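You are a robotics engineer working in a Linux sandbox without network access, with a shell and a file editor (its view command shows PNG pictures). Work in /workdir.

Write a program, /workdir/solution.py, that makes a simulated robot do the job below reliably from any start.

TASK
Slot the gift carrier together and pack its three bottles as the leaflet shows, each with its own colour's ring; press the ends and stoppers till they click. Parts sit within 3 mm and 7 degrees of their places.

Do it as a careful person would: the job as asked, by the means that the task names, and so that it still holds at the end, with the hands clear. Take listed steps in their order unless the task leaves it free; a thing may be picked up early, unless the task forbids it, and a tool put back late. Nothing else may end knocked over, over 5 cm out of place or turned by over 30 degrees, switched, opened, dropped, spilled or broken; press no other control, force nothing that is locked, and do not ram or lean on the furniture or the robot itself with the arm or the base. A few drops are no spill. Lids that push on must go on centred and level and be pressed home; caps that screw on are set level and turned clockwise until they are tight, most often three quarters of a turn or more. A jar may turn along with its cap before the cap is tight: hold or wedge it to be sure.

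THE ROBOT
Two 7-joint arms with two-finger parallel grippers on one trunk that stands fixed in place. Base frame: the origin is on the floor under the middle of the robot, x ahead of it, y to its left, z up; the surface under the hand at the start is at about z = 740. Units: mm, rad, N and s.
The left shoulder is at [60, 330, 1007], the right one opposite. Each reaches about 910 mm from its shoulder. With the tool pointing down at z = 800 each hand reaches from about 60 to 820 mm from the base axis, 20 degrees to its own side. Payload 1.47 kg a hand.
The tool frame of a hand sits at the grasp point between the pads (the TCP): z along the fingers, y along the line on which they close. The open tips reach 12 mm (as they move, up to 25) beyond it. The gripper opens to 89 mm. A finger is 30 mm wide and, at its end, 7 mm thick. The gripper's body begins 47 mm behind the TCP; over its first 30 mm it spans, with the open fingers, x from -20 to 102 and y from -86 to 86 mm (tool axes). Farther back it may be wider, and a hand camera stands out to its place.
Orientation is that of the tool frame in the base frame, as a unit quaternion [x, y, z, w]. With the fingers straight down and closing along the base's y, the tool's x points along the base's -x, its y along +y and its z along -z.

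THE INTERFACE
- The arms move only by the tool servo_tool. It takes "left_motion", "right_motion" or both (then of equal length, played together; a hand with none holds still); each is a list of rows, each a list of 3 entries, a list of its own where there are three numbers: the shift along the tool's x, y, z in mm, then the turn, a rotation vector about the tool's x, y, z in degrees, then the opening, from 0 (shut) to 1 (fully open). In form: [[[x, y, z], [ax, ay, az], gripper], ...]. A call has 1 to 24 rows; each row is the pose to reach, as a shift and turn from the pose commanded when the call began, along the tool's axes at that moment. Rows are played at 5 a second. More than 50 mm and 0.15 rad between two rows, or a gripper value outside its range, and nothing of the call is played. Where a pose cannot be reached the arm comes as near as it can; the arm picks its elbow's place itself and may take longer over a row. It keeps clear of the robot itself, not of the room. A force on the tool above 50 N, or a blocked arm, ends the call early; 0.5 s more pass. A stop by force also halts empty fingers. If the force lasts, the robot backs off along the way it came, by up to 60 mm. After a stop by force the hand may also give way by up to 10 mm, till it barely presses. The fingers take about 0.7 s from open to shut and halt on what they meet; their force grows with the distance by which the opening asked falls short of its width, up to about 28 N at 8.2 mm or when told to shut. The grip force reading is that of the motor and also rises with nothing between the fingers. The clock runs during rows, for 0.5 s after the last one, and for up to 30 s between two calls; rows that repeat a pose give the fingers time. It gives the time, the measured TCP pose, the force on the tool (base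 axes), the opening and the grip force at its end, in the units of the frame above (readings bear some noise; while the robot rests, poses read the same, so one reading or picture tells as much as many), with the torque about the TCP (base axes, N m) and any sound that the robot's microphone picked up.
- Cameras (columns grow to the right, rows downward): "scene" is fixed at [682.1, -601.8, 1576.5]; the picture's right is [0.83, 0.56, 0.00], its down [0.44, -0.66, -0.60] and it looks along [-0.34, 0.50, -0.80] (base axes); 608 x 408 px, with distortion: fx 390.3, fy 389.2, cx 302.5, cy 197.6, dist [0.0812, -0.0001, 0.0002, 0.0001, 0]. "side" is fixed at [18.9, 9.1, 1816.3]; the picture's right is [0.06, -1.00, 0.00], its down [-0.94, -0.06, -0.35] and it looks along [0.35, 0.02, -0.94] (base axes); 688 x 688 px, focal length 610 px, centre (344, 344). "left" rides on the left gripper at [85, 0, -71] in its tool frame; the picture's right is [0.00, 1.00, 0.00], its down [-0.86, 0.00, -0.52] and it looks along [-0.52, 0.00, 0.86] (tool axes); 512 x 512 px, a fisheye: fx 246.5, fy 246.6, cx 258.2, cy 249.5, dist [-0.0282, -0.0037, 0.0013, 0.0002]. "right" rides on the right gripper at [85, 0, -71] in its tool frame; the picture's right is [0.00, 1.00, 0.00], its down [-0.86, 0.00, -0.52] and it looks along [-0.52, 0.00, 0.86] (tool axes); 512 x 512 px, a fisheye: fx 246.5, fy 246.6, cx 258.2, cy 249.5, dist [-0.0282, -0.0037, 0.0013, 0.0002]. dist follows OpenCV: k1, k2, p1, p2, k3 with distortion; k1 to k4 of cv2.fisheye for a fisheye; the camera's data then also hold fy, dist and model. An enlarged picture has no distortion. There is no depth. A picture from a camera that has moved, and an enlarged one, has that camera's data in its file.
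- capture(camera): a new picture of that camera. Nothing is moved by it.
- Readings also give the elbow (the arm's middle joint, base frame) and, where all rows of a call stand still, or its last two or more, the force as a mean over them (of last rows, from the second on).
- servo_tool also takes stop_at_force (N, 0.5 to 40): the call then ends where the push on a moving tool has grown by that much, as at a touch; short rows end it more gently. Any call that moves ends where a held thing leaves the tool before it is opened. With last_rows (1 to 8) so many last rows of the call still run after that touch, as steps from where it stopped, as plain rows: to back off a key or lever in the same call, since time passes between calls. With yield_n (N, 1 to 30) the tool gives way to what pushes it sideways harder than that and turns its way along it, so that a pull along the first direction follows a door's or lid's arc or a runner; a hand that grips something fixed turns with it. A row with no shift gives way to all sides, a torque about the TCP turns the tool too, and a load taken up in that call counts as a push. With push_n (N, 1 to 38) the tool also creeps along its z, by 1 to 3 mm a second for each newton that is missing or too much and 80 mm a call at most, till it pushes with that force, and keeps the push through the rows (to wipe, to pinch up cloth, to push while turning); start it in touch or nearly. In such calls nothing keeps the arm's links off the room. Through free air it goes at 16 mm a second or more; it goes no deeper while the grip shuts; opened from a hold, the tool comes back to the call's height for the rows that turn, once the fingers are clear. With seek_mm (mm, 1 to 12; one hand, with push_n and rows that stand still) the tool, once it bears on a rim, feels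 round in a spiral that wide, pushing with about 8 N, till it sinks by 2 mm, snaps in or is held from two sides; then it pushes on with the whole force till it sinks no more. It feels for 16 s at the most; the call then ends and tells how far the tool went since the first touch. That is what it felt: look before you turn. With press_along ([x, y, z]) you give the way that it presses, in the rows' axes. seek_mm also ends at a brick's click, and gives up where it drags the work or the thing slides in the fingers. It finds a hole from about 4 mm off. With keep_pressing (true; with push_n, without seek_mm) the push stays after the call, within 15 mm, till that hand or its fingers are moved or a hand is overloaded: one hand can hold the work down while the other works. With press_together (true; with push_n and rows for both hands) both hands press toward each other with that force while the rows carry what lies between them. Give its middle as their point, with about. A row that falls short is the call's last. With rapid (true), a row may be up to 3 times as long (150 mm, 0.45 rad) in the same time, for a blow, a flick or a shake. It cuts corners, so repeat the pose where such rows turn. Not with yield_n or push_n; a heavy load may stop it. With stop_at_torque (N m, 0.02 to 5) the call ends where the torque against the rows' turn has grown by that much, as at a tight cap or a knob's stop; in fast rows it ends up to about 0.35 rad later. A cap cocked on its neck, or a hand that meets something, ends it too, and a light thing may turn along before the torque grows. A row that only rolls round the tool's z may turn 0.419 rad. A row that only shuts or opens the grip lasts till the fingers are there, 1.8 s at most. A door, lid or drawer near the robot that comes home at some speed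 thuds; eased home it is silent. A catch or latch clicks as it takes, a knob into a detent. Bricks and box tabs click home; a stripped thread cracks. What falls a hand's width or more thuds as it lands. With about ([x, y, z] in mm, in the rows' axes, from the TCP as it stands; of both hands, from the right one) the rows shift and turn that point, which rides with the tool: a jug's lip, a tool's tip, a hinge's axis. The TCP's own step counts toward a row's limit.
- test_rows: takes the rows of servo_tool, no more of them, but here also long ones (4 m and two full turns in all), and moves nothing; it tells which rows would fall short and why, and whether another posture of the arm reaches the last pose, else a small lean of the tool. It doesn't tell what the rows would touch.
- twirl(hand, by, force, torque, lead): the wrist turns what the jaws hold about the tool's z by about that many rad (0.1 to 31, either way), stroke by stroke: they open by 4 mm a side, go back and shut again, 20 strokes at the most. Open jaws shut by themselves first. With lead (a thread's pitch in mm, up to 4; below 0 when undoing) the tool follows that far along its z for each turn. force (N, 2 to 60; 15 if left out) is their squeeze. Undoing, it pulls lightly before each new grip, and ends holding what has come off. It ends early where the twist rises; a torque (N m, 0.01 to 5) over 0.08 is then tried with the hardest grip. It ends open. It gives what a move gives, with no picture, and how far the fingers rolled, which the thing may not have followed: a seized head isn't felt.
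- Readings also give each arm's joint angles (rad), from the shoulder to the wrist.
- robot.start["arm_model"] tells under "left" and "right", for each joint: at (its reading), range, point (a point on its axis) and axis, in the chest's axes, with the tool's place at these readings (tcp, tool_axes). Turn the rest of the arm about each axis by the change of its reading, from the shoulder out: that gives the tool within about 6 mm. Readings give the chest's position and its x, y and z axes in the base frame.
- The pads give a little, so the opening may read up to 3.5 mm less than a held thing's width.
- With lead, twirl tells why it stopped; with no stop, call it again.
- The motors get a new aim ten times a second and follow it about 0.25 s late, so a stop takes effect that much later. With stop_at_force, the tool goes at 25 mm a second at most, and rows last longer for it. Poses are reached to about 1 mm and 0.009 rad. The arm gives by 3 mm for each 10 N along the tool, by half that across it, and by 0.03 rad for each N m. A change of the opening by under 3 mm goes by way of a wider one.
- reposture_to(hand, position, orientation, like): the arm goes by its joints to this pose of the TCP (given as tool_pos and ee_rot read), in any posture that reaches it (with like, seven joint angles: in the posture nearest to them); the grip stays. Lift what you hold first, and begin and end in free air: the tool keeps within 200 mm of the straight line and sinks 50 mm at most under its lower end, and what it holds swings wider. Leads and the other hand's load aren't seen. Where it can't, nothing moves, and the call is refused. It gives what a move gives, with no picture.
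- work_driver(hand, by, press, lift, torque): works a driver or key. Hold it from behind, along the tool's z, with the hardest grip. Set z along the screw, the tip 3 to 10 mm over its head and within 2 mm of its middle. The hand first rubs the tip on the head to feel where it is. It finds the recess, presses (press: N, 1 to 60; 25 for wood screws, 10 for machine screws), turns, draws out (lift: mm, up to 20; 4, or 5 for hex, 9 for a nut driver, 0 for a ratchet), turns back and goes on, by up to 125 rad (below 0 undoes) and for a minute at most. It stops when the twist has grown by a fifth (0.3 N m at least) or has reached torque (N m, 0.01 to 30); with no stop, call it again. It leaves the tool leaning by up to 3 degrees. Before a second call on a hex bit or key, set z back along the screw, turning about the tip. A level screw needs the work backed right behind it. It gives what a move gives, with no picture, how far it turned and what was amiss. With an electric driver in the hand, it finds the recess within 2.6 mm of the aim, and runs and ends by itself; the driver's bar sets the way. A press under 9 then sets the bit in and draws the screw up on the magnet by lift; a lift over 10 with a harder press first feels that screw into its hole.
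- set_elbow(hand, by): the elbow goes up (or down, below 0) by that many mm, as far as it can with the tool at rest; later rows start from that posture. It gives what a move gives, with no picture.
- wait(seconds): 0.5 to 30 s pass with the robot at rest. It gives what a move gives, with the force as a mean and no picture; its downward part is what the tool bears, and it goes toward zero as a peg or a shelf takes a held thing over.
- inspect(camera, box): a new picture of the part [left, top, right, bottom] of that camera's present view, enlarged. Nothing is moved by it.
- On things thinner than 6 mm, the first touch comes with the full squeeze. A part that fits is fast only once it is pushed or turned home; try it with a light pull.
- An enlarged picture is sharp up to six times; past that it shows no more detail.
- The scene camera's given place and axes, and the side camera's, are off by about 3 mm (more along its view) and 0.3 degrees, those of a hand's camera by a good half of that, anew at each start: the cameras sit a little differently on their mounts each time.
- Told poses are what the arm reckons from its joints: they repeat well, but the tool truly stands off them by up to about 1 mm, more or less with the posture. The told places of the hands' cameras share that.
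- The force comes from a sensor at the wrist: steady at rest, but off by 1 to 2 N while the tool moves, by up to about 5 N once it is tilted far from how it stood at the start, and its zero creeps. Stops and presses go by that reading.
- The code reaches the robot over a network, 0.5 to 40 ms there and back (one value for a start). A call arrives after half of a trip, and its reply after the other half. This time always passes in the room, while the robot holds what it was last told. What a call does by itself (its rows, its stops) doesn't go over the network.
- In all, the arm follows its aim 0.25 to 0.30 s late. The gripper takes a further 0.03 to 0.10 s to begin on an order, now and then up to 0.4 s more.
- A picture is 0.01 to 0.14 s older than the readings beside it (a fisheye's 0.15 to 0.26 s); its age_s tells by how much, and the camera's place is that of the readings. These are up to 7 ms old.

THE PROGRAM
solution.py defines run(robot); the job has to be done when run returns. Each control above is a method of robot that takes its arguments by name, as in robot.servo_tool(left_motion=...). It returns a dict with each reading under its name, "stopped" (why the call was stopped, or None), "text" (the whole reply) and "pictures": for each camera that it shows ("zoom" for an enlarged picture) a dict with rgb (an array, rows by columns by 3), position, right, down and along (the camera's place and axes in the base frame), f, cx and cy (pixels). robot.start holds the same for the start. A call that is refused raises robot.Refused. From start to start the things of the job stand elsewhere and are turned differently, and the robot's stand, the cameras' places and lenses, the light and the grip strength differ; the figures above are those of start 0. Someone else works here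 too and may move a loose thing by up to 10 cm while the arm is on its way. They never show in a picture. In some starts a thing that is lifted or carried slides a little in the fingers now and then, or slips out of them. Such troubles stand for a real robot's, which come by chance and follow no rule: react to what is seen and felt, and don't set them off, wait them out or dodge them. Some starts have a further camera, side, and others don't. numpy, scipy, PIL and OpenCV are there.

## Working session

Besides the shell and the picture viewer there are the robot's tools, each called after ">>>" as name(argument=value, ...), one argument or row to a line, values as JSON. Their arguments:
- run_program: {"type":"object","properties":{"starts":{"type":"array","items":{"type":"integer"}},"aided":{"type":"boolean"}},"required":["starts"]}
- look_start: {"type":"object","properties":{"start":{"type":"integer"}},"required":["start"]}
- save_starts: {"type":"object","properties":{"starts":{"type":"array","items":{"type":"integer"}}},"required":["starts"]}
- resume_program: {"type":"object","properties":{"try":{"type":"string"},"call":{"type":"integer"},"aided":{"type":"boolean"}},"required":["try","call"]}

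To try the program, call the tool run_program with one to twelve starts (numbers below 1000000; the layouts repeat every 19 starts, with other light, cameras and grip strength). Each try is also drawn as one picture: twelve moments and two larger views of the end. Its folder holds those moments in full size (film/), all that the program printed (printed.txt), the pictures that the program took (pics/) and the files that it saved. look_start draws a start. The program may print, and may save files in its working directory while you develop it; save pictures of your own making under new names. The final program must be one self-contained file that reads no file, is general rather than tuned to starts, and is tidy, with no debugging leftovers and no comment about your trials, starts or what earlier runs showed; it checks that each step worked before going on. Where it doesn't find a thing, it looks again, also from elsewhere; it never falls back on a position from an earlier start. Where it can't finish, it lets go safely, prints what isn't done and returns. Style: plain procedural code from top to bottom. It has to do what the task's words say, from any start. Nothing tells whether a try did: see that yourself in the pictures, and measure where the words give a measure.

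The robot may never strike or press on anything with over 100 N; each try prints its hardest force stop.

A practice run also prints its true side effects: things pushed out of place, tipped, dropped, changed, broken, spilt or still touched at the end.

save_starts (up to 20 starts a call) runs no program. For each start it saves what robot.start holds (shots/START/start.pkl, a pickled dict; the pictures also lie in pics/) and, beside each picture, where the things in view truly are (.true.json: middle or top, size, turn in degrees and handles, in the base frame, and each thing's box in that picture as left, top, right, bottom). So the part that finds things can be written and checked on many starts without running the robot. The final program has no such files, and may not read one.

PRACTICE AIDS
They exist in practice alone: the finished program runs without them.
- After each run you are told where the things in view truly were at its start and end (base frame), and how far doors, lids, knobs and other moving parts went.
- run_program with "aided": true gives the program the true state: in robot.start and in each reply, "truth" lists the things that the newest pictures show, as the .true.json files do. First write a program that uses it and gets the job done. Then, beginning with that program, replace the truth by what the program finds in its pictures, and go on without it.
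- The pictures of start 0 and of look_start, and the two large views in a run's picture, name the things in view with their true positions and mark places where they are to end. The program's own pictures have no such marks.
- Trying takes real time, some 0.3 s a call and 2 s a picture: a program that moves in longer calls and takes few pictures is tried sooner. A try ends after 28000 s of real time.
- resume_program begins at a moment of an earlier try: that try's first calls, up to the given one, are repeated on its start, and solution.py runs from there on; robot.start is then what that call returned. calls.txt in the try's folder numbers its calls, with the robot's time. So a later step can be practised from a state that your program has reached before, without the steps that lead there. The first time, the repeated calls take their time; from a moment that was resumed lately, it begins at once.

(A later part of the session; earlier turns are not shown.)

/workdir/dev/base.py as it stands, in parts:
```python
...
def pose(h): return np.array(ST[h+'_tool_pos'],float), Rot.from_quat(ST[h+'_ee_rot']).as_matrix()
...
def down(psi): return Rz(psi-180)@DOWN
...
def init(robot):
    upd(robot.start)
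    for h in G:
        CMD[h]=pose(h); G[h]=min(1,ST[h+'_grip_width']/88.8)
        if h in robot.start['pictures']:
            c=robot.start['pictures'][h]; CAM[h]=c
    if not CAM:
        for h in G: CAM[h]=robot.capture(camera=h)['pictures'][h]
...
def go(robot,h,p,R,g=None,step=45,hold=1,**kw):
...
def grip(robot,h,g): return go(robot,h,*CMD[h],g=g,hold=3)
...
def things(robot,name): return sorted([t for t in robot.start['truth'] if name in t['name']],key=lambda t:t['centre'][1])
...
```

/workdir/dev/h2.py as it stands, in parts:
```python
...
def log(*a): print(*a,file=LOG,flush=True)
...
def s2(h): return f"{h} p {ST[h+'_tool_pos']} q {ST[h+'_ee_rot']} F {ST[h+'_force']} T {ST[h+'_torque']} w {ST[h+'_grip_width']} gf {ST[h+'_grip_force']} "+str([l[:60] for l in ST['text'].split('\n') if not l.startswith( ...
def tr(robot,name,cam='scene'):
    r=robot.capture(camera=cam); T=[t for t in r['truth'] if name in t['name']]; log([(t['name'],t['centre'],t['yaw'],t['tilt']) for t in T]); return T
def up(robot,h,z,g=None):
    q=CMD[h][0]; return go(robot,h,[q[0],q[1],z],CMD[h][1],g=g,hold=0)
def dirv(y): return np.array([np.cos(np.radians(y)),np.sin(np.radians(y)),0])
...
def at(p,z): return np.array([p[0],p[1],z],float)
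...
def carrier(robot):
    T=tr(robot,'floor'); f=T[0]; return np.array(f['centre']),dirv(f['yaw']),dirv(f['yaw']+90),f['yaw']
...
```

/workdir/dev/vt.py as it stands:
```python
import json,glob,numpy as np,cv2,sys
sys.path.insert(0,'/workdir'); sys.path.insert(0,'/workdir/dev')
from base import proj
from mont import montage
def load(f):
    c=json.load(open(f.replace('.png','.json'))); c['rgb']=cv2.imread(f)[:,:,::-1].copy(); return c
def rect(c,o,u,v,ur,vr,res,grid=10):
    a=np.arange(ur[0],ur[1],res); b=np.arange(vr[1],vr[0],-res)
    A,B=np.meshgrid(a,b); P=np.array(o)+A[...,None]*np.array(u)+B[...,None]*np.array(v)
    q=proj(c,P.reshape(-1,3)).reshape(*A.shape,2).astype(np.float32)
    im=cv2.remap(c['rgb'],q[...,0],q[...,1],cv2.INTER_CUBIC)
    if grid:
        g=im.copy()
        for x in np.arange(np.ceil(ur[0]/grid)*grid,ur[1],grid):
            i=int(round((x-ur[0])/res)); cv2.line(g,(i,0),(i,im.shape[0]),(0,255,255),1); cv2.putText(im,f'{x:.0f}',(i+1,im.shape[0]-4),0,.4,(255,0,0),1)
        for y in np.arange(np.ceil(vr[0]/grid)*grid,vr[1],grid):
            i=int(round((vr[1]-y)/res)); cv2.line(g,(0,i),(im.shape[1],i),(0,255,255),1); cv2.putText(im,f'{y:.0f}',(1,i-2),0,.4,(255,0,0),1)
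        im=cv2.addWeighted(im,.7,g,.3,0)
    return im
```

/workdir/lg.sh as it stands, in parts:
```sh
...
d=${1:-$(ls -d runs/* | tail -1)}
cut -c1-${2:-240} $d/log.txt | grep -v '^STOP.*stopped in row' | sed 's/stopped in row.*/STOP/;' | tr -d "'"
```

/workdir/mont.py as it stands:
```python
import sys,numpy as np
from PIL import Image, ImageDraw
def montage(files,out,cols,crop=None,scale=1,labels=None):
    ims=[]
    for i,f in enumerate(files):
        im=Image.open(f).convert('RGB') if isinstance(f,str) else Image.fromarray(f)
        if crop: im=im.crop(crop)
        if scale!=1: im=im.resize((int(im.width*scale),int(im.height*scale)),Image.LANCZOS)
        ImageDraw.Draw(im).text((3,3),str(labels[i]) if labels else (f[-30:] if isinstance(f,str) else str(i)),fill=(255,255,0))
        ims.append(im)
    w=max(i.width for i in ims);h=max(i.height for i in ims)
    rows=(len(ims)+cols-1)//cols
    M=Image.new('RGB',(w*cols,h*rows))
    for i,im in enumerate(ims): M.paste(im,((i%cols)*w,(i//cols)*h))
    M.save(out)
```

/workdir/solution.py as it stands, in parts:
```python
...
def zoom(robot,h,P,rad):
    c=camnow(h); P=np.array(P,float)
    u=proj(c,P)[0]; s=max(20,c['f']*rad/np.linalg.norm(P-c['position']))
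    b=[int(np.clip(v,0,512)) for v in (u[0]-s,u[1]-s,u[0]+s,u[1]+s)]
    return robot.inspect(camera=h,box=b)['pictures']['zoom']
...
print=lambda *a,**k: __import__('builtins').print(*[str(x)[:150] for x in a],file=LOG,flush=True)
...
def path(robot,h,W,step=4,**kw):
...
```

>>> resume_program(
  try="016_start11",
  call=171,
  aided=true,
)

```text
start 11: the program ran to its end; ended at 342 s after 12 calls; force stops 2, the hardest at 50 N; side effects: none; picture: runs/019_start11/film.png
truly, at the start (base frame, mm): carrier floor middle [444.0, 64.0, 748.0], turned -90.0 degrees; carrier side middle [322.0, 348.0, 771.0], turned -92.0 degrees; carrier divider middle [520.0, 345.0, 772.0], turned -92.0 degrees; handle peg middle [707.0, 307.0, 757.0], turned 105.0 degrees; carrier side middle [367.0, 347.0, 771.0], turned -92.0 degrees; carrier divider middle [518.0, 299.0, 772.0], turned -92.0 degrees; handle peg middle [307.0, 60.0, 757.0], turned 31.0 degrees; handle bar middle [422.0, 344.0, 762.0], turned -92.0 degrees; red gift bottle middle [451.0, -152.0, 821.0], turned 58.0 degrees; red neck ring middle [433.0, -449.0, 746.0], turned 68.0 degrees; yellow gift bottle middle [530.0, -315.0, 821.0], turned -90.0 degrees; yellow neck ring middle [572.0, 109.0, 746.0], turned -116.0 degrees; blue gift bottle middle [319.0, -32.0, 815.0], turned -166.0 degrees; blue neck ring middle [341.0, -434.0, 746.0], turned 93.0 degrees; carrier end middle [523.0, 441.0, 853.0], turned -92.0 degrees; carrier end middle [522.0, 393.0, 853.0], turned -92.0 degrees
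truly, at the end (base frame, mm): carrier floor middle [470.0, 133.0, 748.0], turned -87.0 degrees; carrier side middle [439.0, 132.0, 789.0], turned -87.0 degrees; carrier divider middle [468.0, 164.0, 800.0], turned -87.0 degrees; carrier side middle [501.0, 135.0, 789.0], turned -87.0 degrees; carrier divider middle [471.0, 102.0, 800.0], turned -87.0 degrees; handle peg middle [307.0, 60.0, 757.0], turned 31.0 degrees; handle bar middle [422.0, 368.0, 761.0], turned -91.0 degrees; red gift bottle middle [467.0, 194.0, 831.0], turned 62.0 degrees; red neck ring middle [467.0, 192.0, 870.0], turned 81.0 degrees; yellow gift bottle middle [470.0, 134.0, 831.0], turned -86.0 degrees; yellow neck ring middle [470.0, 132.0, 870.0], turned -111.0 degrees; blue gift bottle middle [472.0, 71.0, 831.0], turned -161.0 degrees; blue neck ring middle [471.0, 69.0, 870.0], turned 85.0 degrees; carrier end middle [465.0, 228.0, 852.0], turned -87.0 degrees; carrier end middle [475.0, 39.0, 852.0], turned -87.0 degrees; bottle stopper middle [466.0, 190.0, 912.0], turned 25.0 degrees
```

```bash
cd /workdir && cut -c1-260 $(ls -d runs/* | tail -1)/log.txt | grep -v '^STOP.*stopped in row' | sed 's/stopped in row.*/STOP/;' | tr -d "'"
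```

```text
left p [425.0, 461.1, 782.3] q [-0.693, 0.721, 0.001, -0.001] F [-0.2, -0.5, 0.1] T [0.06, -0.04, -0.01] w 36.1 gf 0.1 [stops so far: 2, the hardest 
[(handle bar, [423.0, 371.0, 762.0], -88.0, 0)]
left p [424.8, 461.5, 782.1] q [-0.693, 0.721, 0.002, -0.001] F [-1.8, 0.6, 0.2] T [0.11, 0.05, 0.03] w 27.0 gf 24.3 [stops so far: 2, the hardest at
left p [426.0, 462.1, 948.6] q [-0.693, 0.721, -0.001, 0.006] F [-0.1, -0.3, 0.1] T [0.04, -0.02, 0.0] w 0.0 gf 19.4 [stops so far: 2, the hardest at
[(handle bar, [422.0, 368.0, 761.0], -91.0, 5)]
left p [425.9, 462.0, 948.5] q [-0.693, 0.721, -0.001, 0.006] F [0.3, -0.2, 0.2] T [0.03, 0.03, 0.0] w 0.0 gf 19.3 [stops so far: 2, the hardest at 5
[(handle bar, [422.0, 368.0, 761.0], -91.0, 5)]
left p [425.9, 461.9, 948.5] q [-0.693, 0.721, -0.001, 0.006] F [0.2, -0.3, 0.2] T [0.04, 0.02, 0.0] w 0.0 gf 18.9 [stops so far: 2, the hardest at 5
[(handle bar, [422.0, 368.0, 761.0], -91.0, 5)]
left p [425.9, 461.9, 948.5] q [-0.693, 0.721, -0.001, 0.006] F [0.1, -0.3, 0.1] T [0.03, 0.01, 0.0] w 0.0 gf 19.9 [stops so far: 2, the hardest at 5
[(handle bar, [422.0, 368.0, 761.0], -91.0, 5)]
```

```bash
cd /workdir
cat > dev/build11.py <<'EOF'
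def build(robot):
    init(robot); h='left'
    T0={t['name']:t for t in robot.start['truth']}
    f=things(robot,'floor')[0]; c=np.array(f['centre']); a=dirv(f['yaw']); b=dirv(f['yaw']+90)
    go(robot,'right',[400,-330,1080],down(0))
    for e,s in zip(things(robot,'carrier end'),(1,-1)):
        p=np.array(e['centre']); R=down(e['yaw']+90)
        up(robot,h,1100,.35)
        go(robot,h,at(p,1100),R); go(robot,h,at(p,945),R); grip(robot,h,0); up(robot,h,1020)
        t=c+a*94.5*s; R=down(f['yaw']+90)
        go(robot,h,[p[0],p[1]-100,1080],R)
        go(robot,h,at(t,1080),R)
        for d in (0,.8,-.8,1.6,-1.6,2.4,-2.4):
            go(robot,h,at(t+a*d,959),R,hold=2); r=go(robot,h,at(t+a*d,951),R,step=2,stop_at_force=4); log('down',d,s2(h))
            if pose(h)[0][2]<953: go(robot,h,at(t+a*d,940),R,step=2,stop_at_force=15); log('press',d,s2(h)); break
            up(robot,h,959)
        grip(robot,h,.35); up(robot,h,1050)
    for e,s in zip(sorted(things(robot,'carrier side'),key=lambda t:-t['centre'][0]),(1,-1)):
        c,a,b,yaw=carrier(robot)
        p=np.array(e['centre'])-22*dirv(e['yaw']); R=down(e['yaw'])
        go(robot,h,at(p,1060),R,g=.28); go(robot,h,at(p,795),R); grip(robot,h,0); up(robot,h,1040)
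        t=c-22*a+b*31*s; R=down(yaw)
        go(robot,h,at(t,1040),R); go(robot,h,at(t,870),R)
        go(robot,h,at(t,811),R,step=5,stop_at_force=10); log('side down',s2(h))
        grip(robot,h,.2); up(robot,h,1060)
    for e,s in zip(things(robot,'carrier divider'),(1,-1)):
        c,a,b,yaw=carrier(robot)
        p=np.array(e['centre']); R=down(e['yaw']+90)
        go(robot,h,at(p,1060),R,g=.28); go(robot,h,at(p,795),R); grip(robot,h,0); up(robot,h,1040)
        t=c+a*31.25*s; R=down(yaw+90)
        go(robot,h,at(t,1040),R); go(robot,h,at(t,860),R)
        go(robot,h,at(t,821),R,step=5,stop_at_force=10); log('div down',s2(h))
        grip(robot,h,.12); up(robot,h,1060)
    go(robot,'left',[450,330,1080],down(0)); h='right'
    for n,s in (('red',-1),('yellow',0),('blue',1)):
        c,a,b,yaw=carrier(robot); R=down(yaw+180)
        p=np.array(T0[n+' gift bottle']['centre'])
        go(robot,h,at(p,1060),R,g=.6); go(robot,h,at(p,p[2]+82),R); grip(robot,h,0); up(robot,h,1135)
        t=c+a*62.4*s
        go(robot,h,at(t,1135),R);go(robot,h,at(t,990),R)
        go(robot,h,at(t,911),R,step=10,stop_at_force=8); log('bottle down',s2(h))
        grip(robot,h,.5); up(robot,h,1060)
    go(robot,h,[400,-330,1080],down(0))
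    return T0
EOF
cat > dev/e7.py <<'EOF'
def run(robot):
    T0=build(robot)
    h='left'; e=T0['handle bar']; p=np.array(e['centre']); u=dirv(e['yaw']); R=down(e['yaw'])
    q=p-u*117
    go(robot,h,at(q,1000),R,g=.4); go(robot,h,at(q,p[2]+16),R); grip(robot,h,0); log(s2(h)); up(robot,h,955); log(s2(h)); tr(robot,'bar')
    c,a,b,yaw=carrier(robot); R=down(yaw)
    def P(s,dz,db=0): return at(c+a*(s-237)+b*db,954+dz)
    go(robot,h,P(-110,0),R)
    best=[]
    for dz,db in ((0,0),(-1,0),(1,0),(-2,0),(2,0),(-3,0),(3,0),(0,2),(0,-2),(0,4),(0,-4)):
        go(robot,h,P(-103,dz,db),R,hold=2); l=s2(h)
        go(robot,h,P(-90,dz,db),R,step=1.5,stop_at_force=1.5); p,Q=pose(h); tip=p+Q@[237,0,16]
        log(dz,db,'tip',round((tip-c)@a,1),round((tip-c)@b,1),round(tip[2],1),s2(h)); tr(robot,'bar')
        if (tip-c)@a>-92 and db==0: best.append(dz)
        go(robot,h,P(-103,dz,db),R,hold=0)
    carrier(robot)
    if not best: return
    dz=np.mean(best)
    go(robot,h,P(-103,dz),R,hold=2); go(robot,h,P(-85,dz),R,step=2,stop_at_force=3); log('in',s2(h))
    go(robot,h,P(83,dz),R,step=10,stop_at_force=4); log('across',s2(h)); tr(robot,'bar'); carrier(robot)
    for d2 in (0,-.7,.7,-1.4,1.4,-2,2):
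        go(robot,h,P(86,dz+d2),R,hold=2); l=s2(h)
        go(robot,h,P(98,dz+d2),R,step=1.5,stop_at_force=2); p,Q=pose(h); tip=p+Q@[237,0,16]
        log(d2,'tip',round((tip-c)@a,1),round((tip-c)@b,1),round(tip[2],1),s2(h)); tr(robot,'bar')
        go(robot,h,P(86,dz+d2),R,hold=0)
    carrier(robot)
EOF
cat dev/base.py dev/h2.py dev/build11.py dev/e7.py > solution.py
cat > lg.sh <<'EOF'
#!/bin/bash
d=${1:-$(ls -d runs/* | tail -1)}
cut -c1-${2:-240} $d/log.txt | grep -v '^STOP.*stopped in row' | sed 's/stopped in row.*/STOP/;' | tr -d "'"
EOF
chmod +x lg.sh
```

```text
(no output)
```

>>> run_program(
  starts=[11],
  aided=true,
)

```text
start 11: the program ran to its end; ended at 277 s after 185 calls; force stops 0; side effects: carrier handle is still touched; picture: runs/020_start11/film.png
truly, at the start (base frame, mm): carrier floor middle [444.0, 64.0, 748.0], turned -90.0 degrees; carrier side middle [322.0, 348.0, 771.0], turned -92.0 degrees; carrier divider middle [520.0, 345.0, 772.0], turned -92.0 degrees; handle peg middle [707.0, 307.0, 757.0], turned 105.0 degrees; carrier side middle [367.0, 347.0, 771.0], turned -92.0 degrees; carrier divider middle [518.0, 299.0, 772.0], turned -92.0 degrees; handle peg middle [307.0, 60.0, 757.0], turned 31.0 degrees; handle bar middle [422.0, 344.0, 762.0], turned -92.0 degrees; red gift bottle middle [451.0, -152.0, 821.0], turned 58.0 degrees; red neck ring middle [433.0, -449.0, 746.0], turned 68.0 degrees; yellow gift bottle middle [530.0, -315.0, 821.0], turned -90.0 degrees; yellow neck ring middle [572.0, 109.0, 746.0], turned -116.0 degrees; blue gift bottle middle [319.0, -32.0, 815.0], turned -166.0 degrees; blue neck ring middle [341.0, -434.0, 746.0], turned 93.0 degrees; carrier end middle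 [523.0, 441.0, 853.0], turned -92.0 degrees; carrier end middle [522.0, 393.0, 853.0], turned -92.0 degrees
truly, at the end (base frame, mm): carrier floor middle [443.0, 65.0, 748.0], turned -90.0 degrees; carrier side middle [412.0, 64.0, 789.0], turned -90.0 degrees; carrier divider middle [443.0, 95.0, 800.0], turned -90.0 degrees; handle peg middle [707.0, 307.0, 757.0], turned 105.0 degrees; carrier side middle [474.0, 65.0, 789.0], turned -90.0 degrees; carrier divider middle [443.0, 33.0, 800.0], turned -90.0 degrees; handle peg middle [307.0, 60.0, 757.0], turned 31.0 degrees; handle bar middle [443.0, 100.0, 935.0], turned -90.0 degrees; red gift bottle middle [442.0, 125.0, 831.0], turned 58.0 degrees; red neck ring middle [433.0, -449.0, 746.0], turned 68.0 degrees; yellow gift bottle middle [443.0, 64.0, 831.0], turned -90.0 degrees; yellow neck ring middle [572.0, 109.0, 746.0], turned -116.0 degrees; blue gift bottle middle [443.0, 2.0, 831.0], turned -165.0 degrees; blue neck ring middle [341.0, -434.0, 746.0], turned 93.0 degrees; carrier end middle [443.0, 159.0, 852.0], turned -90.0 degrees; carrier end middle [444.0, -30.0, 852.0], turned -90.0 degrees
```

```bash
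cd /workdir && ./lg.sh
```

```text
down 0 left p [443.9, -30.9, 950.4] q [1.0, 0.001, -0.001, 0.0] F [0.0, 0.1, -0.6] T [0.04, 0.01, 0.0] w 8.7 gf 23.7 []
STOP left None 4.1 ["left joints allow a turn about the tools z of: [3.84, -2.269]", heard: snap]
press 0 left p [444.2, -30.9, 944.1] q [1.0, 0.001, -0.001, 0.002] F [-1.9, 1.2, 6.3] T [0.06, 0.08, 0.01] w 8.7 gf 24.3 [heard: snap]
STOP left None 4.4 ["left joints allow a turn about the tools z of: [3.84, -2.269]"]
down 0 left p [444.4, 158.0, 951.7] q [1.0, 0.0, 0.001, -0.002] F [0.3, 0.0, -0.8] T [0.01, -0.11, 0.0] w 8.7 gf 23.7 []
STOP left None 5.7 ["left joints allow a turn about the tools z of: [3.491, -2.618]", heard: snap]
press 0 left p [444.8, 158.1, 945.6] q [1.0, 0.0, 0.0, -0.002] F [-3.0, 1.7, 9.8] T [0.07, 0.13, 0.01] w 8.7 gf 23.8 [heard: snap]
STOP left None 5.6 ["left joints allow a turn about the tools z of: [3.491, -2.618]"]
[(carrier floor, [444.0, 64.0, 748.0], -90.0, 0)]
side down left p [475.3, 86.3, 813.0] q [-0.706, 0.708, 0.0, 0.001] F [-1.2, 2.6, 3.8] T [0.14, 0.05, 0.05] w 6.1 gf 23.2 []
[(carrier floor, [444.0, 64.0, 748.0], -90.0, 0)]
side down left p [413.0, 85.7, 813.2] q [0.708, -0.706, 0.0, 0.0] F [-1.0, 0.4, 4.0] T [0.09, 0.05, 0.0] w 6.1 gf 23.3 []
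[(carrier floor, [444.0, 64.0, 748.0], -90.0, 0)]
div down left p [444.5, 32.4, 823.4] q [1.0, -0.001, -0.001, 0.0] F [-0.9, 0.5, 3.6] T [0.03, 0.08, 0.0] w 6.1 gf 22.9 []
[(carrier floor, [444.0, 63.0, 748.0], -90.0, 0)]
div down left p [444.6, 93.9, 823.0] q [1.0, 0.001, -0.001, 0.002] F [-0.8, 0.7, 4.2] T [0.06, 0.07, -0.01] w 6.1 gf 22.9 []
[(carrier floor, [444.0, 64.0, 748.0], -90.0, 0)]
bottle down right p [444.1, 125.9, 913.3] q [0.708, 0.707, -0.002, 0.0] F [-0.6, -0.8, 2.3] T [-0.03, 0.07, 0.01] w 25.1 gf 24.1 []
[(carrier floor, [444.0, 64.0, 748.0], -90.0, 0)]
bottle down right p [444.3, 64.9, 918.3] q [0.708, 0.707, 0.001, 0.0] F [-0.1, 0.2, -0.5] T [0.08, -0.04, 0.01] w 24.7 gf 23.7 [STOP
[(carrier floor, [444.0, 64.0, 748.0], -90.0, 0)]
bottle down right p [443.9, 1.6, 913.8] q [0.708, 0.707, 0.0, -0.001] F [-1.4, 0.0, 3.2] T [-0.03, 0.05, 0.0] w 25.1 gf 23.9 []
left p [426.3, 459.6, 778.2] q [-0.695, 0.719, 0.0, -0.003] F [0.0, 0.0, 0.0] T [-0.01, -0.01, -0.01] w 16.0 gf 24.1 []
left p [426.1, 460.8, 955.5] q [-0.695, 0.719, 0.0, -0.001] F [0.1, -0.3, -0.3] T [0.07, 0.01, 0.0] w 16.0 gf 23.9 []
[(handle bar, [421.0, 345.0, 939.0], -92.0, 0)]
[(carrier floor, [444.0, 64.0, 748.0], -90.0, 0)]
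0 0 tip -89.1 0.3 938.9 left p [444.3, 390.1, 954.6] q [-0.707, 0.707, 0.0, -0.001] F [0.8, -0.1, -0.1] T [0.03, 0.02, 0.13] w 16.0 gf 23.9 []
[(handle bar, [444.0, 275.0, 938.0], -90.0, 0)]
-1 0 tip -97.7 -0.6 936.9 left p [443.8, 398.7, 952.6] q [-0.707, 0.708, 0.0, -0.001] F [0.3, 0.7, -0.2] T [0.01, 0.03, 0.02] w 16.0 gf 24.2 [STOP
[(handle bar, [443.0, 283.0, 936.0], -90.0, 0)]
1 0 tip -93.6 -0.2 939.9 left p [444.5, 394.6, 955.6] q [-0.706, 0.708, 0.0, -0.001] F [0.2, -0.2, -0.6] T [0.05, 0.0, 0.03] w 16.0 gf 24.0 [STOP
[(handle bar, [444.0, 279.0, 939.0], -90.0, 0)]
-2 0 tip -97.6 1.5 936.0 left p [444.2, 398.6, 952.0] q [0.709, -0.705, -0.001, 0.001] F [0.6, 0.5, -0.5] T [0.08, 0.04, 0.06] w 16.0 gf 23.6 [STOP
[(handle bar, [445.0, 283.0, 935.0], -90.0, 0)]
2 0 tip -89.7 -0.1 939.6 left p [443.8, 390.7, 955.9] q [-0.707, 0.707, -0.002, 0.003] F [0.8, -0.2, -0.4] T [0.03, 0.01, 0.14] w 16.0 gf 24.1 []
[(handle bar, [444.0, 275.0, 939.0], -90.0, 1)]
-3 0 tip -97.8 -1.1 934.7 left p [443.5, 398.8, 950.7] q [-0.706, 0.708, -0.002, 0.002] F [0.4, 0.4, -0.2] T [0.03, 0.01, 0.04] w 16.0 gf 23.9 [STOP
[(handle bar, [443.0, 283.0, 934.0], -90.0, 1)]
3 0 tip -89.6 0.4 940.1 left p [444.4, 390.5, 957.1] q [0.707, -0.707, -0.002, -0.001] F [0.5, 0.0, -0.3] T [0.01, 0.03, 0.06] w 16.0 gf 24.5 []
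[(handle bar, [444.0, 275.0, 940.0], -90.0, 1)]
0 2 tip -97.8 2.0 936.9 left p [446.4, 398.7, 953.9] q [-0.707, 0.708, 0.002, 0.001] F [0.2, 0.6, -0.4] T [0.06, 0.01, 0.01] w 16.0 gf 23.6 [STOP
[(handle bar, [446.0, 283.0, 936.0], -90.0, 1)]
0 -2 tip -97.8 -2.7 939.3 left p [442.0, 398.9, 954.0] q [-0.706, 0.708, -0.001, -0.003] F [0.4, 0.5, -0.2] T [0.05, 0.04, 0.03] w 16.0 gf 23.6 [STOP
[(handle bar, [442.0, 283.0, 937.0], -90.0, 0)]
0 4 tip -97.9 6.0 937.0 left p [448.0, 398.8, 954.0] q [0.71, -0.704, -0.002, -0.001] F [0.2, 0.4, -0.2] T [0.07, 0.03, 0.01] w 16.0 gf 23.9 [STOP
[(handle bar, [449.0, 283.0, 936.0], -90.0, 1)]
0 -4 tip -98.0 -5.3 938.6 left p [440.0, 399.0, 953.9] q [-0.705, 0.709, -0.001, -0.001] F [0.0, 0.4, -0.3] T [0.06, -0.02, 0.02] w 16.0 gf 23.9 [STOP
[(handle bar, [439.0, 283.0, 937.0], -90.0, 0)]
[(carrier floor, [444.0, 64.0, 748.0], -90.0, 0)]
in left p [444.0, 385.8, 956.3] q [0.708, -0.706, 0.001, 0.001] F [-0.1, -0.1, -0.2] T [0.05, -0.01, -0.01] w 16.0 gf 23.6 []
across left p [444.0, 217.8, 955.4] q [0.708, -0.706, 0.001, 0.001] F [0.3, -0.6, -0.5] T [0.1, 0.01, 0.01] w 16.0 gf 23.6 []
[(handle bar, [444.0, 102.0, 938.0], -90.0, 1)]
[(carrier floor, [444.0, 64.0, 748.0], -90.0, 0)]
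0 tip 90.3 0.9 939.5 left p [444.2, 210.7, 955.2] q [0.708, -0.706, 0.001, 0.0] F [0.3, -0.6, -0.8] T [0.09, 0.03, 0.0] w 16.0 gf 23.8 [STOP
[(handle bar, [444.0, 95.0, 938.0], -90.0, 1)]
-0.7 tip 95.0 0.5 938.9 left p [443.8, 206.0, 954.9] q [0.708, -0.706, 0.0, 0.0] F [0.1, -0.6, -0.3] T [0.1, -0.01, 0.0] w 16.0 gf 24.3 [STOP
[(handle bar, [444.0, 91.0, 938.0], -90.0, 0)]
0.7 tip 88.3 -0.9 938.8 left p [444.4, 212.6, 956.1] q [-0.705, 0.709, 0.002, 0.002] F [0.3, -1.8, -3.1] T [0.24, 0.01, 0.01] w 16.0 gf 24.2 [STOP
[(handle bar, [443.0, 97.0, 937.0], -91.0, 2)]
-1.4 tip 91.3 0.5 939.6 left p [443.9, 209.7, 955.3] q [0.708, -0.706, 0.0, 0.001] F [0.4, 0.6, -0.2] T [0.07, -0.02, 0.03] w 16.0 gf 23.4 [STOP
[(handle bar, [444.0, 94.0, 936.0], -90.0, 2)]
1.4 tip 91.2 -1.4 939.8 left p [443.8, 209.8, 956.1] q [-0.705, 0.709, -0.002, 0.003] F [0.8, 0.9, -2.6] T [0.19, 0.0, 0.07] w 16.0 gf 24.1 [STOP
[(handle bar, [443.0, 94.0, 936.0], -91.0, 2)]
-2 tip 86.8 0.8 941.9 left p [444.2, 214.3, 955.9] q [0.708, -0.706, 0.002, 0.004] F [-0.3, -0.9, 2.0] T [-0.08, 0.01, -0.01] w 16.0 gf 23.5 [STOP
[(handle bar, [444.0, 99.0, 935.0], -90.0, 2)]
2 tip 86.4 1.2 937.4 left p [444.5, 214.5, 955.4] q [0.708, -0.706, -0.003, -0.003] F [0.2, -0.6, -1.1] T [0.1, 0.04, -0.01] w 16.0 gf 24.0 [STOP
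[(handle bar, [444.0, 99.0, 937.0], -90.0, 1)]
[(carrier floor, [443.0, 65.0, 748.0], -90.0, 0)]
```

```bash
cd /workdir
cat > dev/m1.py <<'EOF'
import sys; sys.path.insert(0,'dev')
from vt import *
import pickle
from scipy.spatial.transform import Rotation as Rot
for i in range(0,19,3):
    s=pickle.load(open(f'shots/{i}/start.pkl','rb'))
    for h in ('left','right'):
        c=s['pictures'][h]; R=Rot.from_quat(s[h+'_ee_rot']).as_matrix()
        print(i,h,(R.T@(np.array(c['position'])-s[h+'_tool_pos'])).round(1),(R.T@np.array(c['along'])).round(4),(R.T@np.array(c['right'])).round(4),c['f'],c['cx'],c['cy'])
print([k for k in c],s['arm_model']['left']['range'])
F=sorted(glob.glob('runs/008_start30/pics/*zoom.png'))[:8]
a=rect(load(F[0]),[0,0,750],[0,-1,0],[1,0,0],(-500,-190),(270,620),.42,20)
b=rect(load(F[4]),[0,0,750],[0,-1,0],[1,0,0],(80,390),(270,620),.42,20)
montage([a,b],'v/a.png',2)
EOF
python3 dev/m1.py
```

```text
0 left [ 84.6  -0.9 -71.6] [-0.5166  0.0015  0.8562] [ 2.e-03  1.e+00 -5.e-04] 246.5 258.2 249.5
0 right [ 84.9  -0.4 -70.9] [-0.5171  0.0017  0.8559] [ 0.0011  1.     -0.0012] 246.5 258.2 249.5
3 left [ 84.7   0.9 -71.6] [-0.5174  0.002   0.8558] [ 6.e-04  1.e+00 -2.e-03] 246.5 258.2 249.5
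3 right [ 84.9   0.5 -71.1] [-0.5178  0.0025  0.8555] [ 6.0e-04  1.0e+00 -2.5e-03] 246.5 258.2 249.5
6 left [ 84.3  -0.4 -71.3] [-5.171e-01  2.000e-04  8.559e-01] [-9.e-04  1.e+00 -8.e-04] 246.5 258.2 249.5
6 right [ 84.6  -0.3 -70.9] [-0.5176  0.0014  0.8557] [ 2.0e-04  1.0e+00 -1.6e-03] 246.5 258.2 249.5
9 left [ 85.   -0.8 -71.2] [-0.5184 -0.0014  0.8552] [-4.0e-04  1.0e+00  1.5e-03] 246.5 258.2 249.5
9 right [ 85.1  -0.3 -71. ] [-5.176e-01  7.000e-04  8.556e-01] [ 1.2e-03  1.0e+00 -1.0e-04] 246.5 258.2 249.5
12 left [ 85.9  -0.  -71.4] [-5.179e-01 -7.000e-04  8.554e-01] [-6.e-04  1.e+00  4.e-04] 246.5 258.2 249.5
12 right [ 85.9   0.3 -70.8] [-0.5168 -0.0009  0.8561] [-6.e-04  1.e+00  7.e-04] 246.5 258.2 249.5
15 left [ 85.7  -0.6 -71.5] [-0.5168 -0.0011  0.8561] [-7.e-04  1.e+00  9.e-04] 246.5 258.2 249.5
15 right [ 85.5  -0.6 -71. ] [-5.183e-01 -1.000e-04  8.552e-01] [1.e-03 1.e+00 6.e-04] 246.5 258.2 249.5
18 left [ 84.4   0.7 -71.5] [-5.180e-01  2.000e-04  8.554e-01] [7.e-04 1.e+00 3.e-04] 246.5 258.2 249.5
18 right [ 84.7   0.5 -70.8] [-0.5171 -0.001   0.8559] [0.0011 1.     0.0017] 246.5 258.2 249.5
['position', 'right', 'down', 'along', 'f', 'cx', 'cy', 'fy', 'dist', 'model', 'age_s', 'rgb'] [[-3.05433, 3.05433], [-2.02458, 2.05949], [-3.05433, 3.05433], [-0.05236, 3.15905], [-3.05433, 3.05433], [-1.65806, 3.10669], [-3.05433, 3.05433]]
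```

View /workdir/v/a.png

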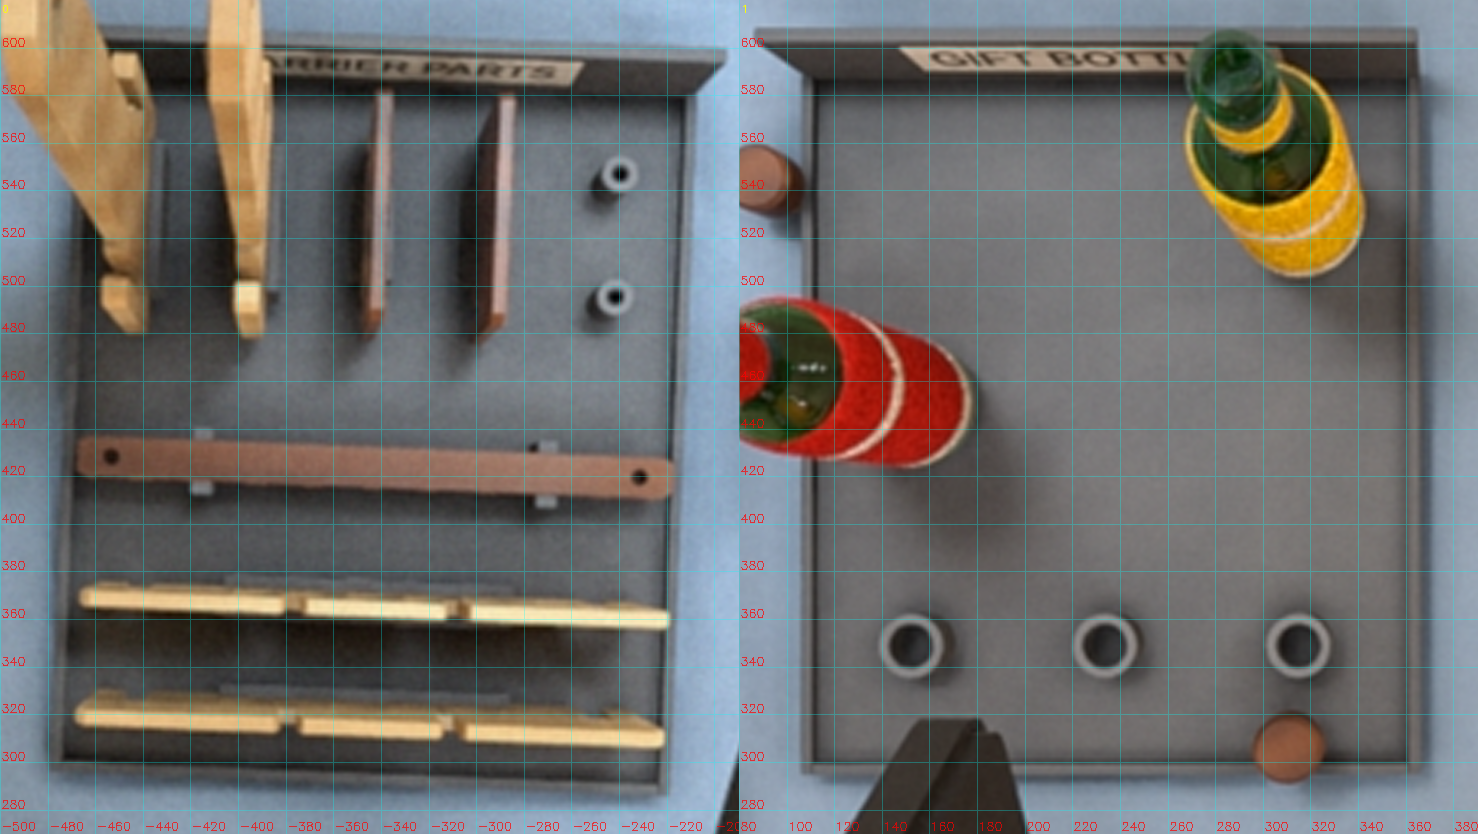

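```bash
cd /workdir
cat > dev/m2.py <<'EOF'
import sys,re; sys.path.insert(0,'dev')
from vt import *
import pickle,ast
from scipy.spatial.transform import Rotation as Rot
from k1 import fk
for st in (29,33):
    d=f'runs/008_start{st}/'
    L=[l for l in open(d+'log.txt') if ' pos ' in l]
    F=sorted(glob.glob(d+'pics/*zoom.png'))[8:]
    F=F[0:4]+F[5:10]+F[11:12]
    for l,f in zip(L,F):
        p=np.array(ast.literal_eval(re.search(r'pos (\[.*?\])',l)[1]));q=ast.literal_eval(re.search(r'rot (\[.*?\])',l)[1])
        R=Rot.from_quat(q).as_matrix(); c=json.load(open(f.replace('png','json')))
        print(st,l[:5],(R.T@(np.array(c['position'])-p)).round(1),(R.T@np.array(c['along'])).round(4),(R.T@np.array(c['right'])).round(4),c['f'],c['cx'],c['cy'],c.get('age_s'))
EOF
python3 dev/m2.py; cat runs/008_start29/pics/045_zoom.json; cat runs/008_start29/pics/040_scene.json
```

```text
29 left  [ 85.9   0.  -71.7] [-0.5166  0.001   0.8564] [ 3.e-04  1.e+00 -1.e-03] 514.0 259.6 461.6 0.235
29 left  [ 85.2   0.8 -71.5] [-5.190e-01  3.000e-04  8.548e-01] [-8.e-04  1.e+00 -8.e-04] 509.2 258.0 462.8 0.215
29 left  [ 84.3   0.1 -71.4] [-0.5186 -0.0014  0.855 ] [-8.000e-04  9.999e-01  1.100e-03] 512.3 259.6 464.0 0.228
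29 left  [ 85.   -1.  -71.4] [-0.5161 -0.0014  0.8566] [-1.8e-03  1.0e+00  6.0e-04] 509.2 258.0 462.8 0.242
29 left  [ 85.   -1.  -71.5] [-0.5159 -0.0017  0.8567] [-2.2e-03  1.0e+00  7.0e-04] 781.2 256.7 -17.7 0.218
29 right [ 84.9   0.7 -70.7] [-0.5193  0.0015  0.8546] [ 1.0e-04  1.0e+00 -1.7e-03] 514.0 259.6 461.6 0.215
29 right [ 84.3   0.2 -70.8] [-0.5188 -0.0026  0.8549] [-9.0e-04  1.0e+00  2.5e-03] 512.3 259.6 464.0 0.205
29 right [ 85.1  -0.5 -70.9] [-0.5145 -0.0015  0.8576] [-9.0e-04  1.0e+00  1.3e-03] 510.9 256.4 465.1 0.198
29 right [ 85.9   0.2 -70.8] [-5.154e-01  6.000e-04  8.570e-01] [-0.001   1.     -0.0012] 509.2 258.0 462.8 0.221
29 right [ 85.9   0.  -70.8] [-0.5155  0.0021  0.8569] [-0.0012  1.     -0.0032] 781.2 256.7 -17.7 0.221
33 left  [ 84.5   0.6 -71.9] [-0.5162 -0.0032  0.8565] [-0.001  1.     0.003] 512.5 262.8 464.6 0.233
33 left  [ 84.4  -1.  -71.6] [-5.148e-01  2.000e-04  8.573e-01] [ 2.0000e-04  1.0001e+00 -1.0000e-04] 512.3 259.6 464.0 0.231
33 left  [ 85.9  -0.8 -71.5] [-5.183e-01  2.000e-04  8.552e-01] [-0.0013  1.     -0.0011] 512.5 256.4 463.9 0.212
33 left  [ 85.8   0.9 -71.5] [-5.181e-01  1.000e-04  8.554e-01] [7.e-04 1.e+00 4.e-04] 512.3 259.6 464.0 0.22
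33 left  [ 85.8   0.9 -71.6] [-5.179e-01 -1.000e-04  8.554e-01] [5.0000e-04 1.0001e+00 4.0000e-04] 781.2 256.7 -17.7 0.221
33 right [ 84.6  -0.2 -71.1] [-0.516  -0.0019  0.8565] [-0.001   1.      0.0015] 517.1 261.2 464.0 0.175
33 right [ 85.3  -0.6 -70.8] [-0.5162  0.0013  0.8565] [-3.0e-04  1.0e+00 -1.7e-03] 509.5 256.5 468.9 0.179
33 right [ 85.9   0.5 -70.8] [-0.5181 -0.0009  0.8553] [-2.0e-04  1.0e+00  1.1e-03] 515.7 251.7 465.3 0.154
33 right [ 84.8   0.5 -71.1] [-0.5152 -0.0023  0.8571] [4.000e-04 9.999e-01 2.900e-03] 514.0 259.6 461.6 0.152
33 right [ 84.6   0.6 -70.9] [-0.5162 -0.0014  0.8564] [-0.0011  1.      0.0011] 781.2 256.7 -17.7 0.177
{"position": [327.8, 56.4, 1091.9], "right": [-0.146, 0.9893, 0.0031], "down": [0.8483, 0.1235, 0.515], "along": [0.5091, 0.0778, -0.8573], "f": 514.0, "cx": 259.6, "cy": 461.6, "age_s": 0.235}{"position": [792.2, -900.5, 1808.9], "right": [0.9288, 0.3705, 0.0], "down": [0.2676, -0.671, -0.6915], "along": [-0.2562, 0.6423, -0.7224], "f": 552.8, "cx": 302.5, "cy": 197.6, "fy": 551.3, "dist": [0.0812, -0.0001, 0.0002, 0.0001, 0], "model": "radial", "age_s": 0.039}
```

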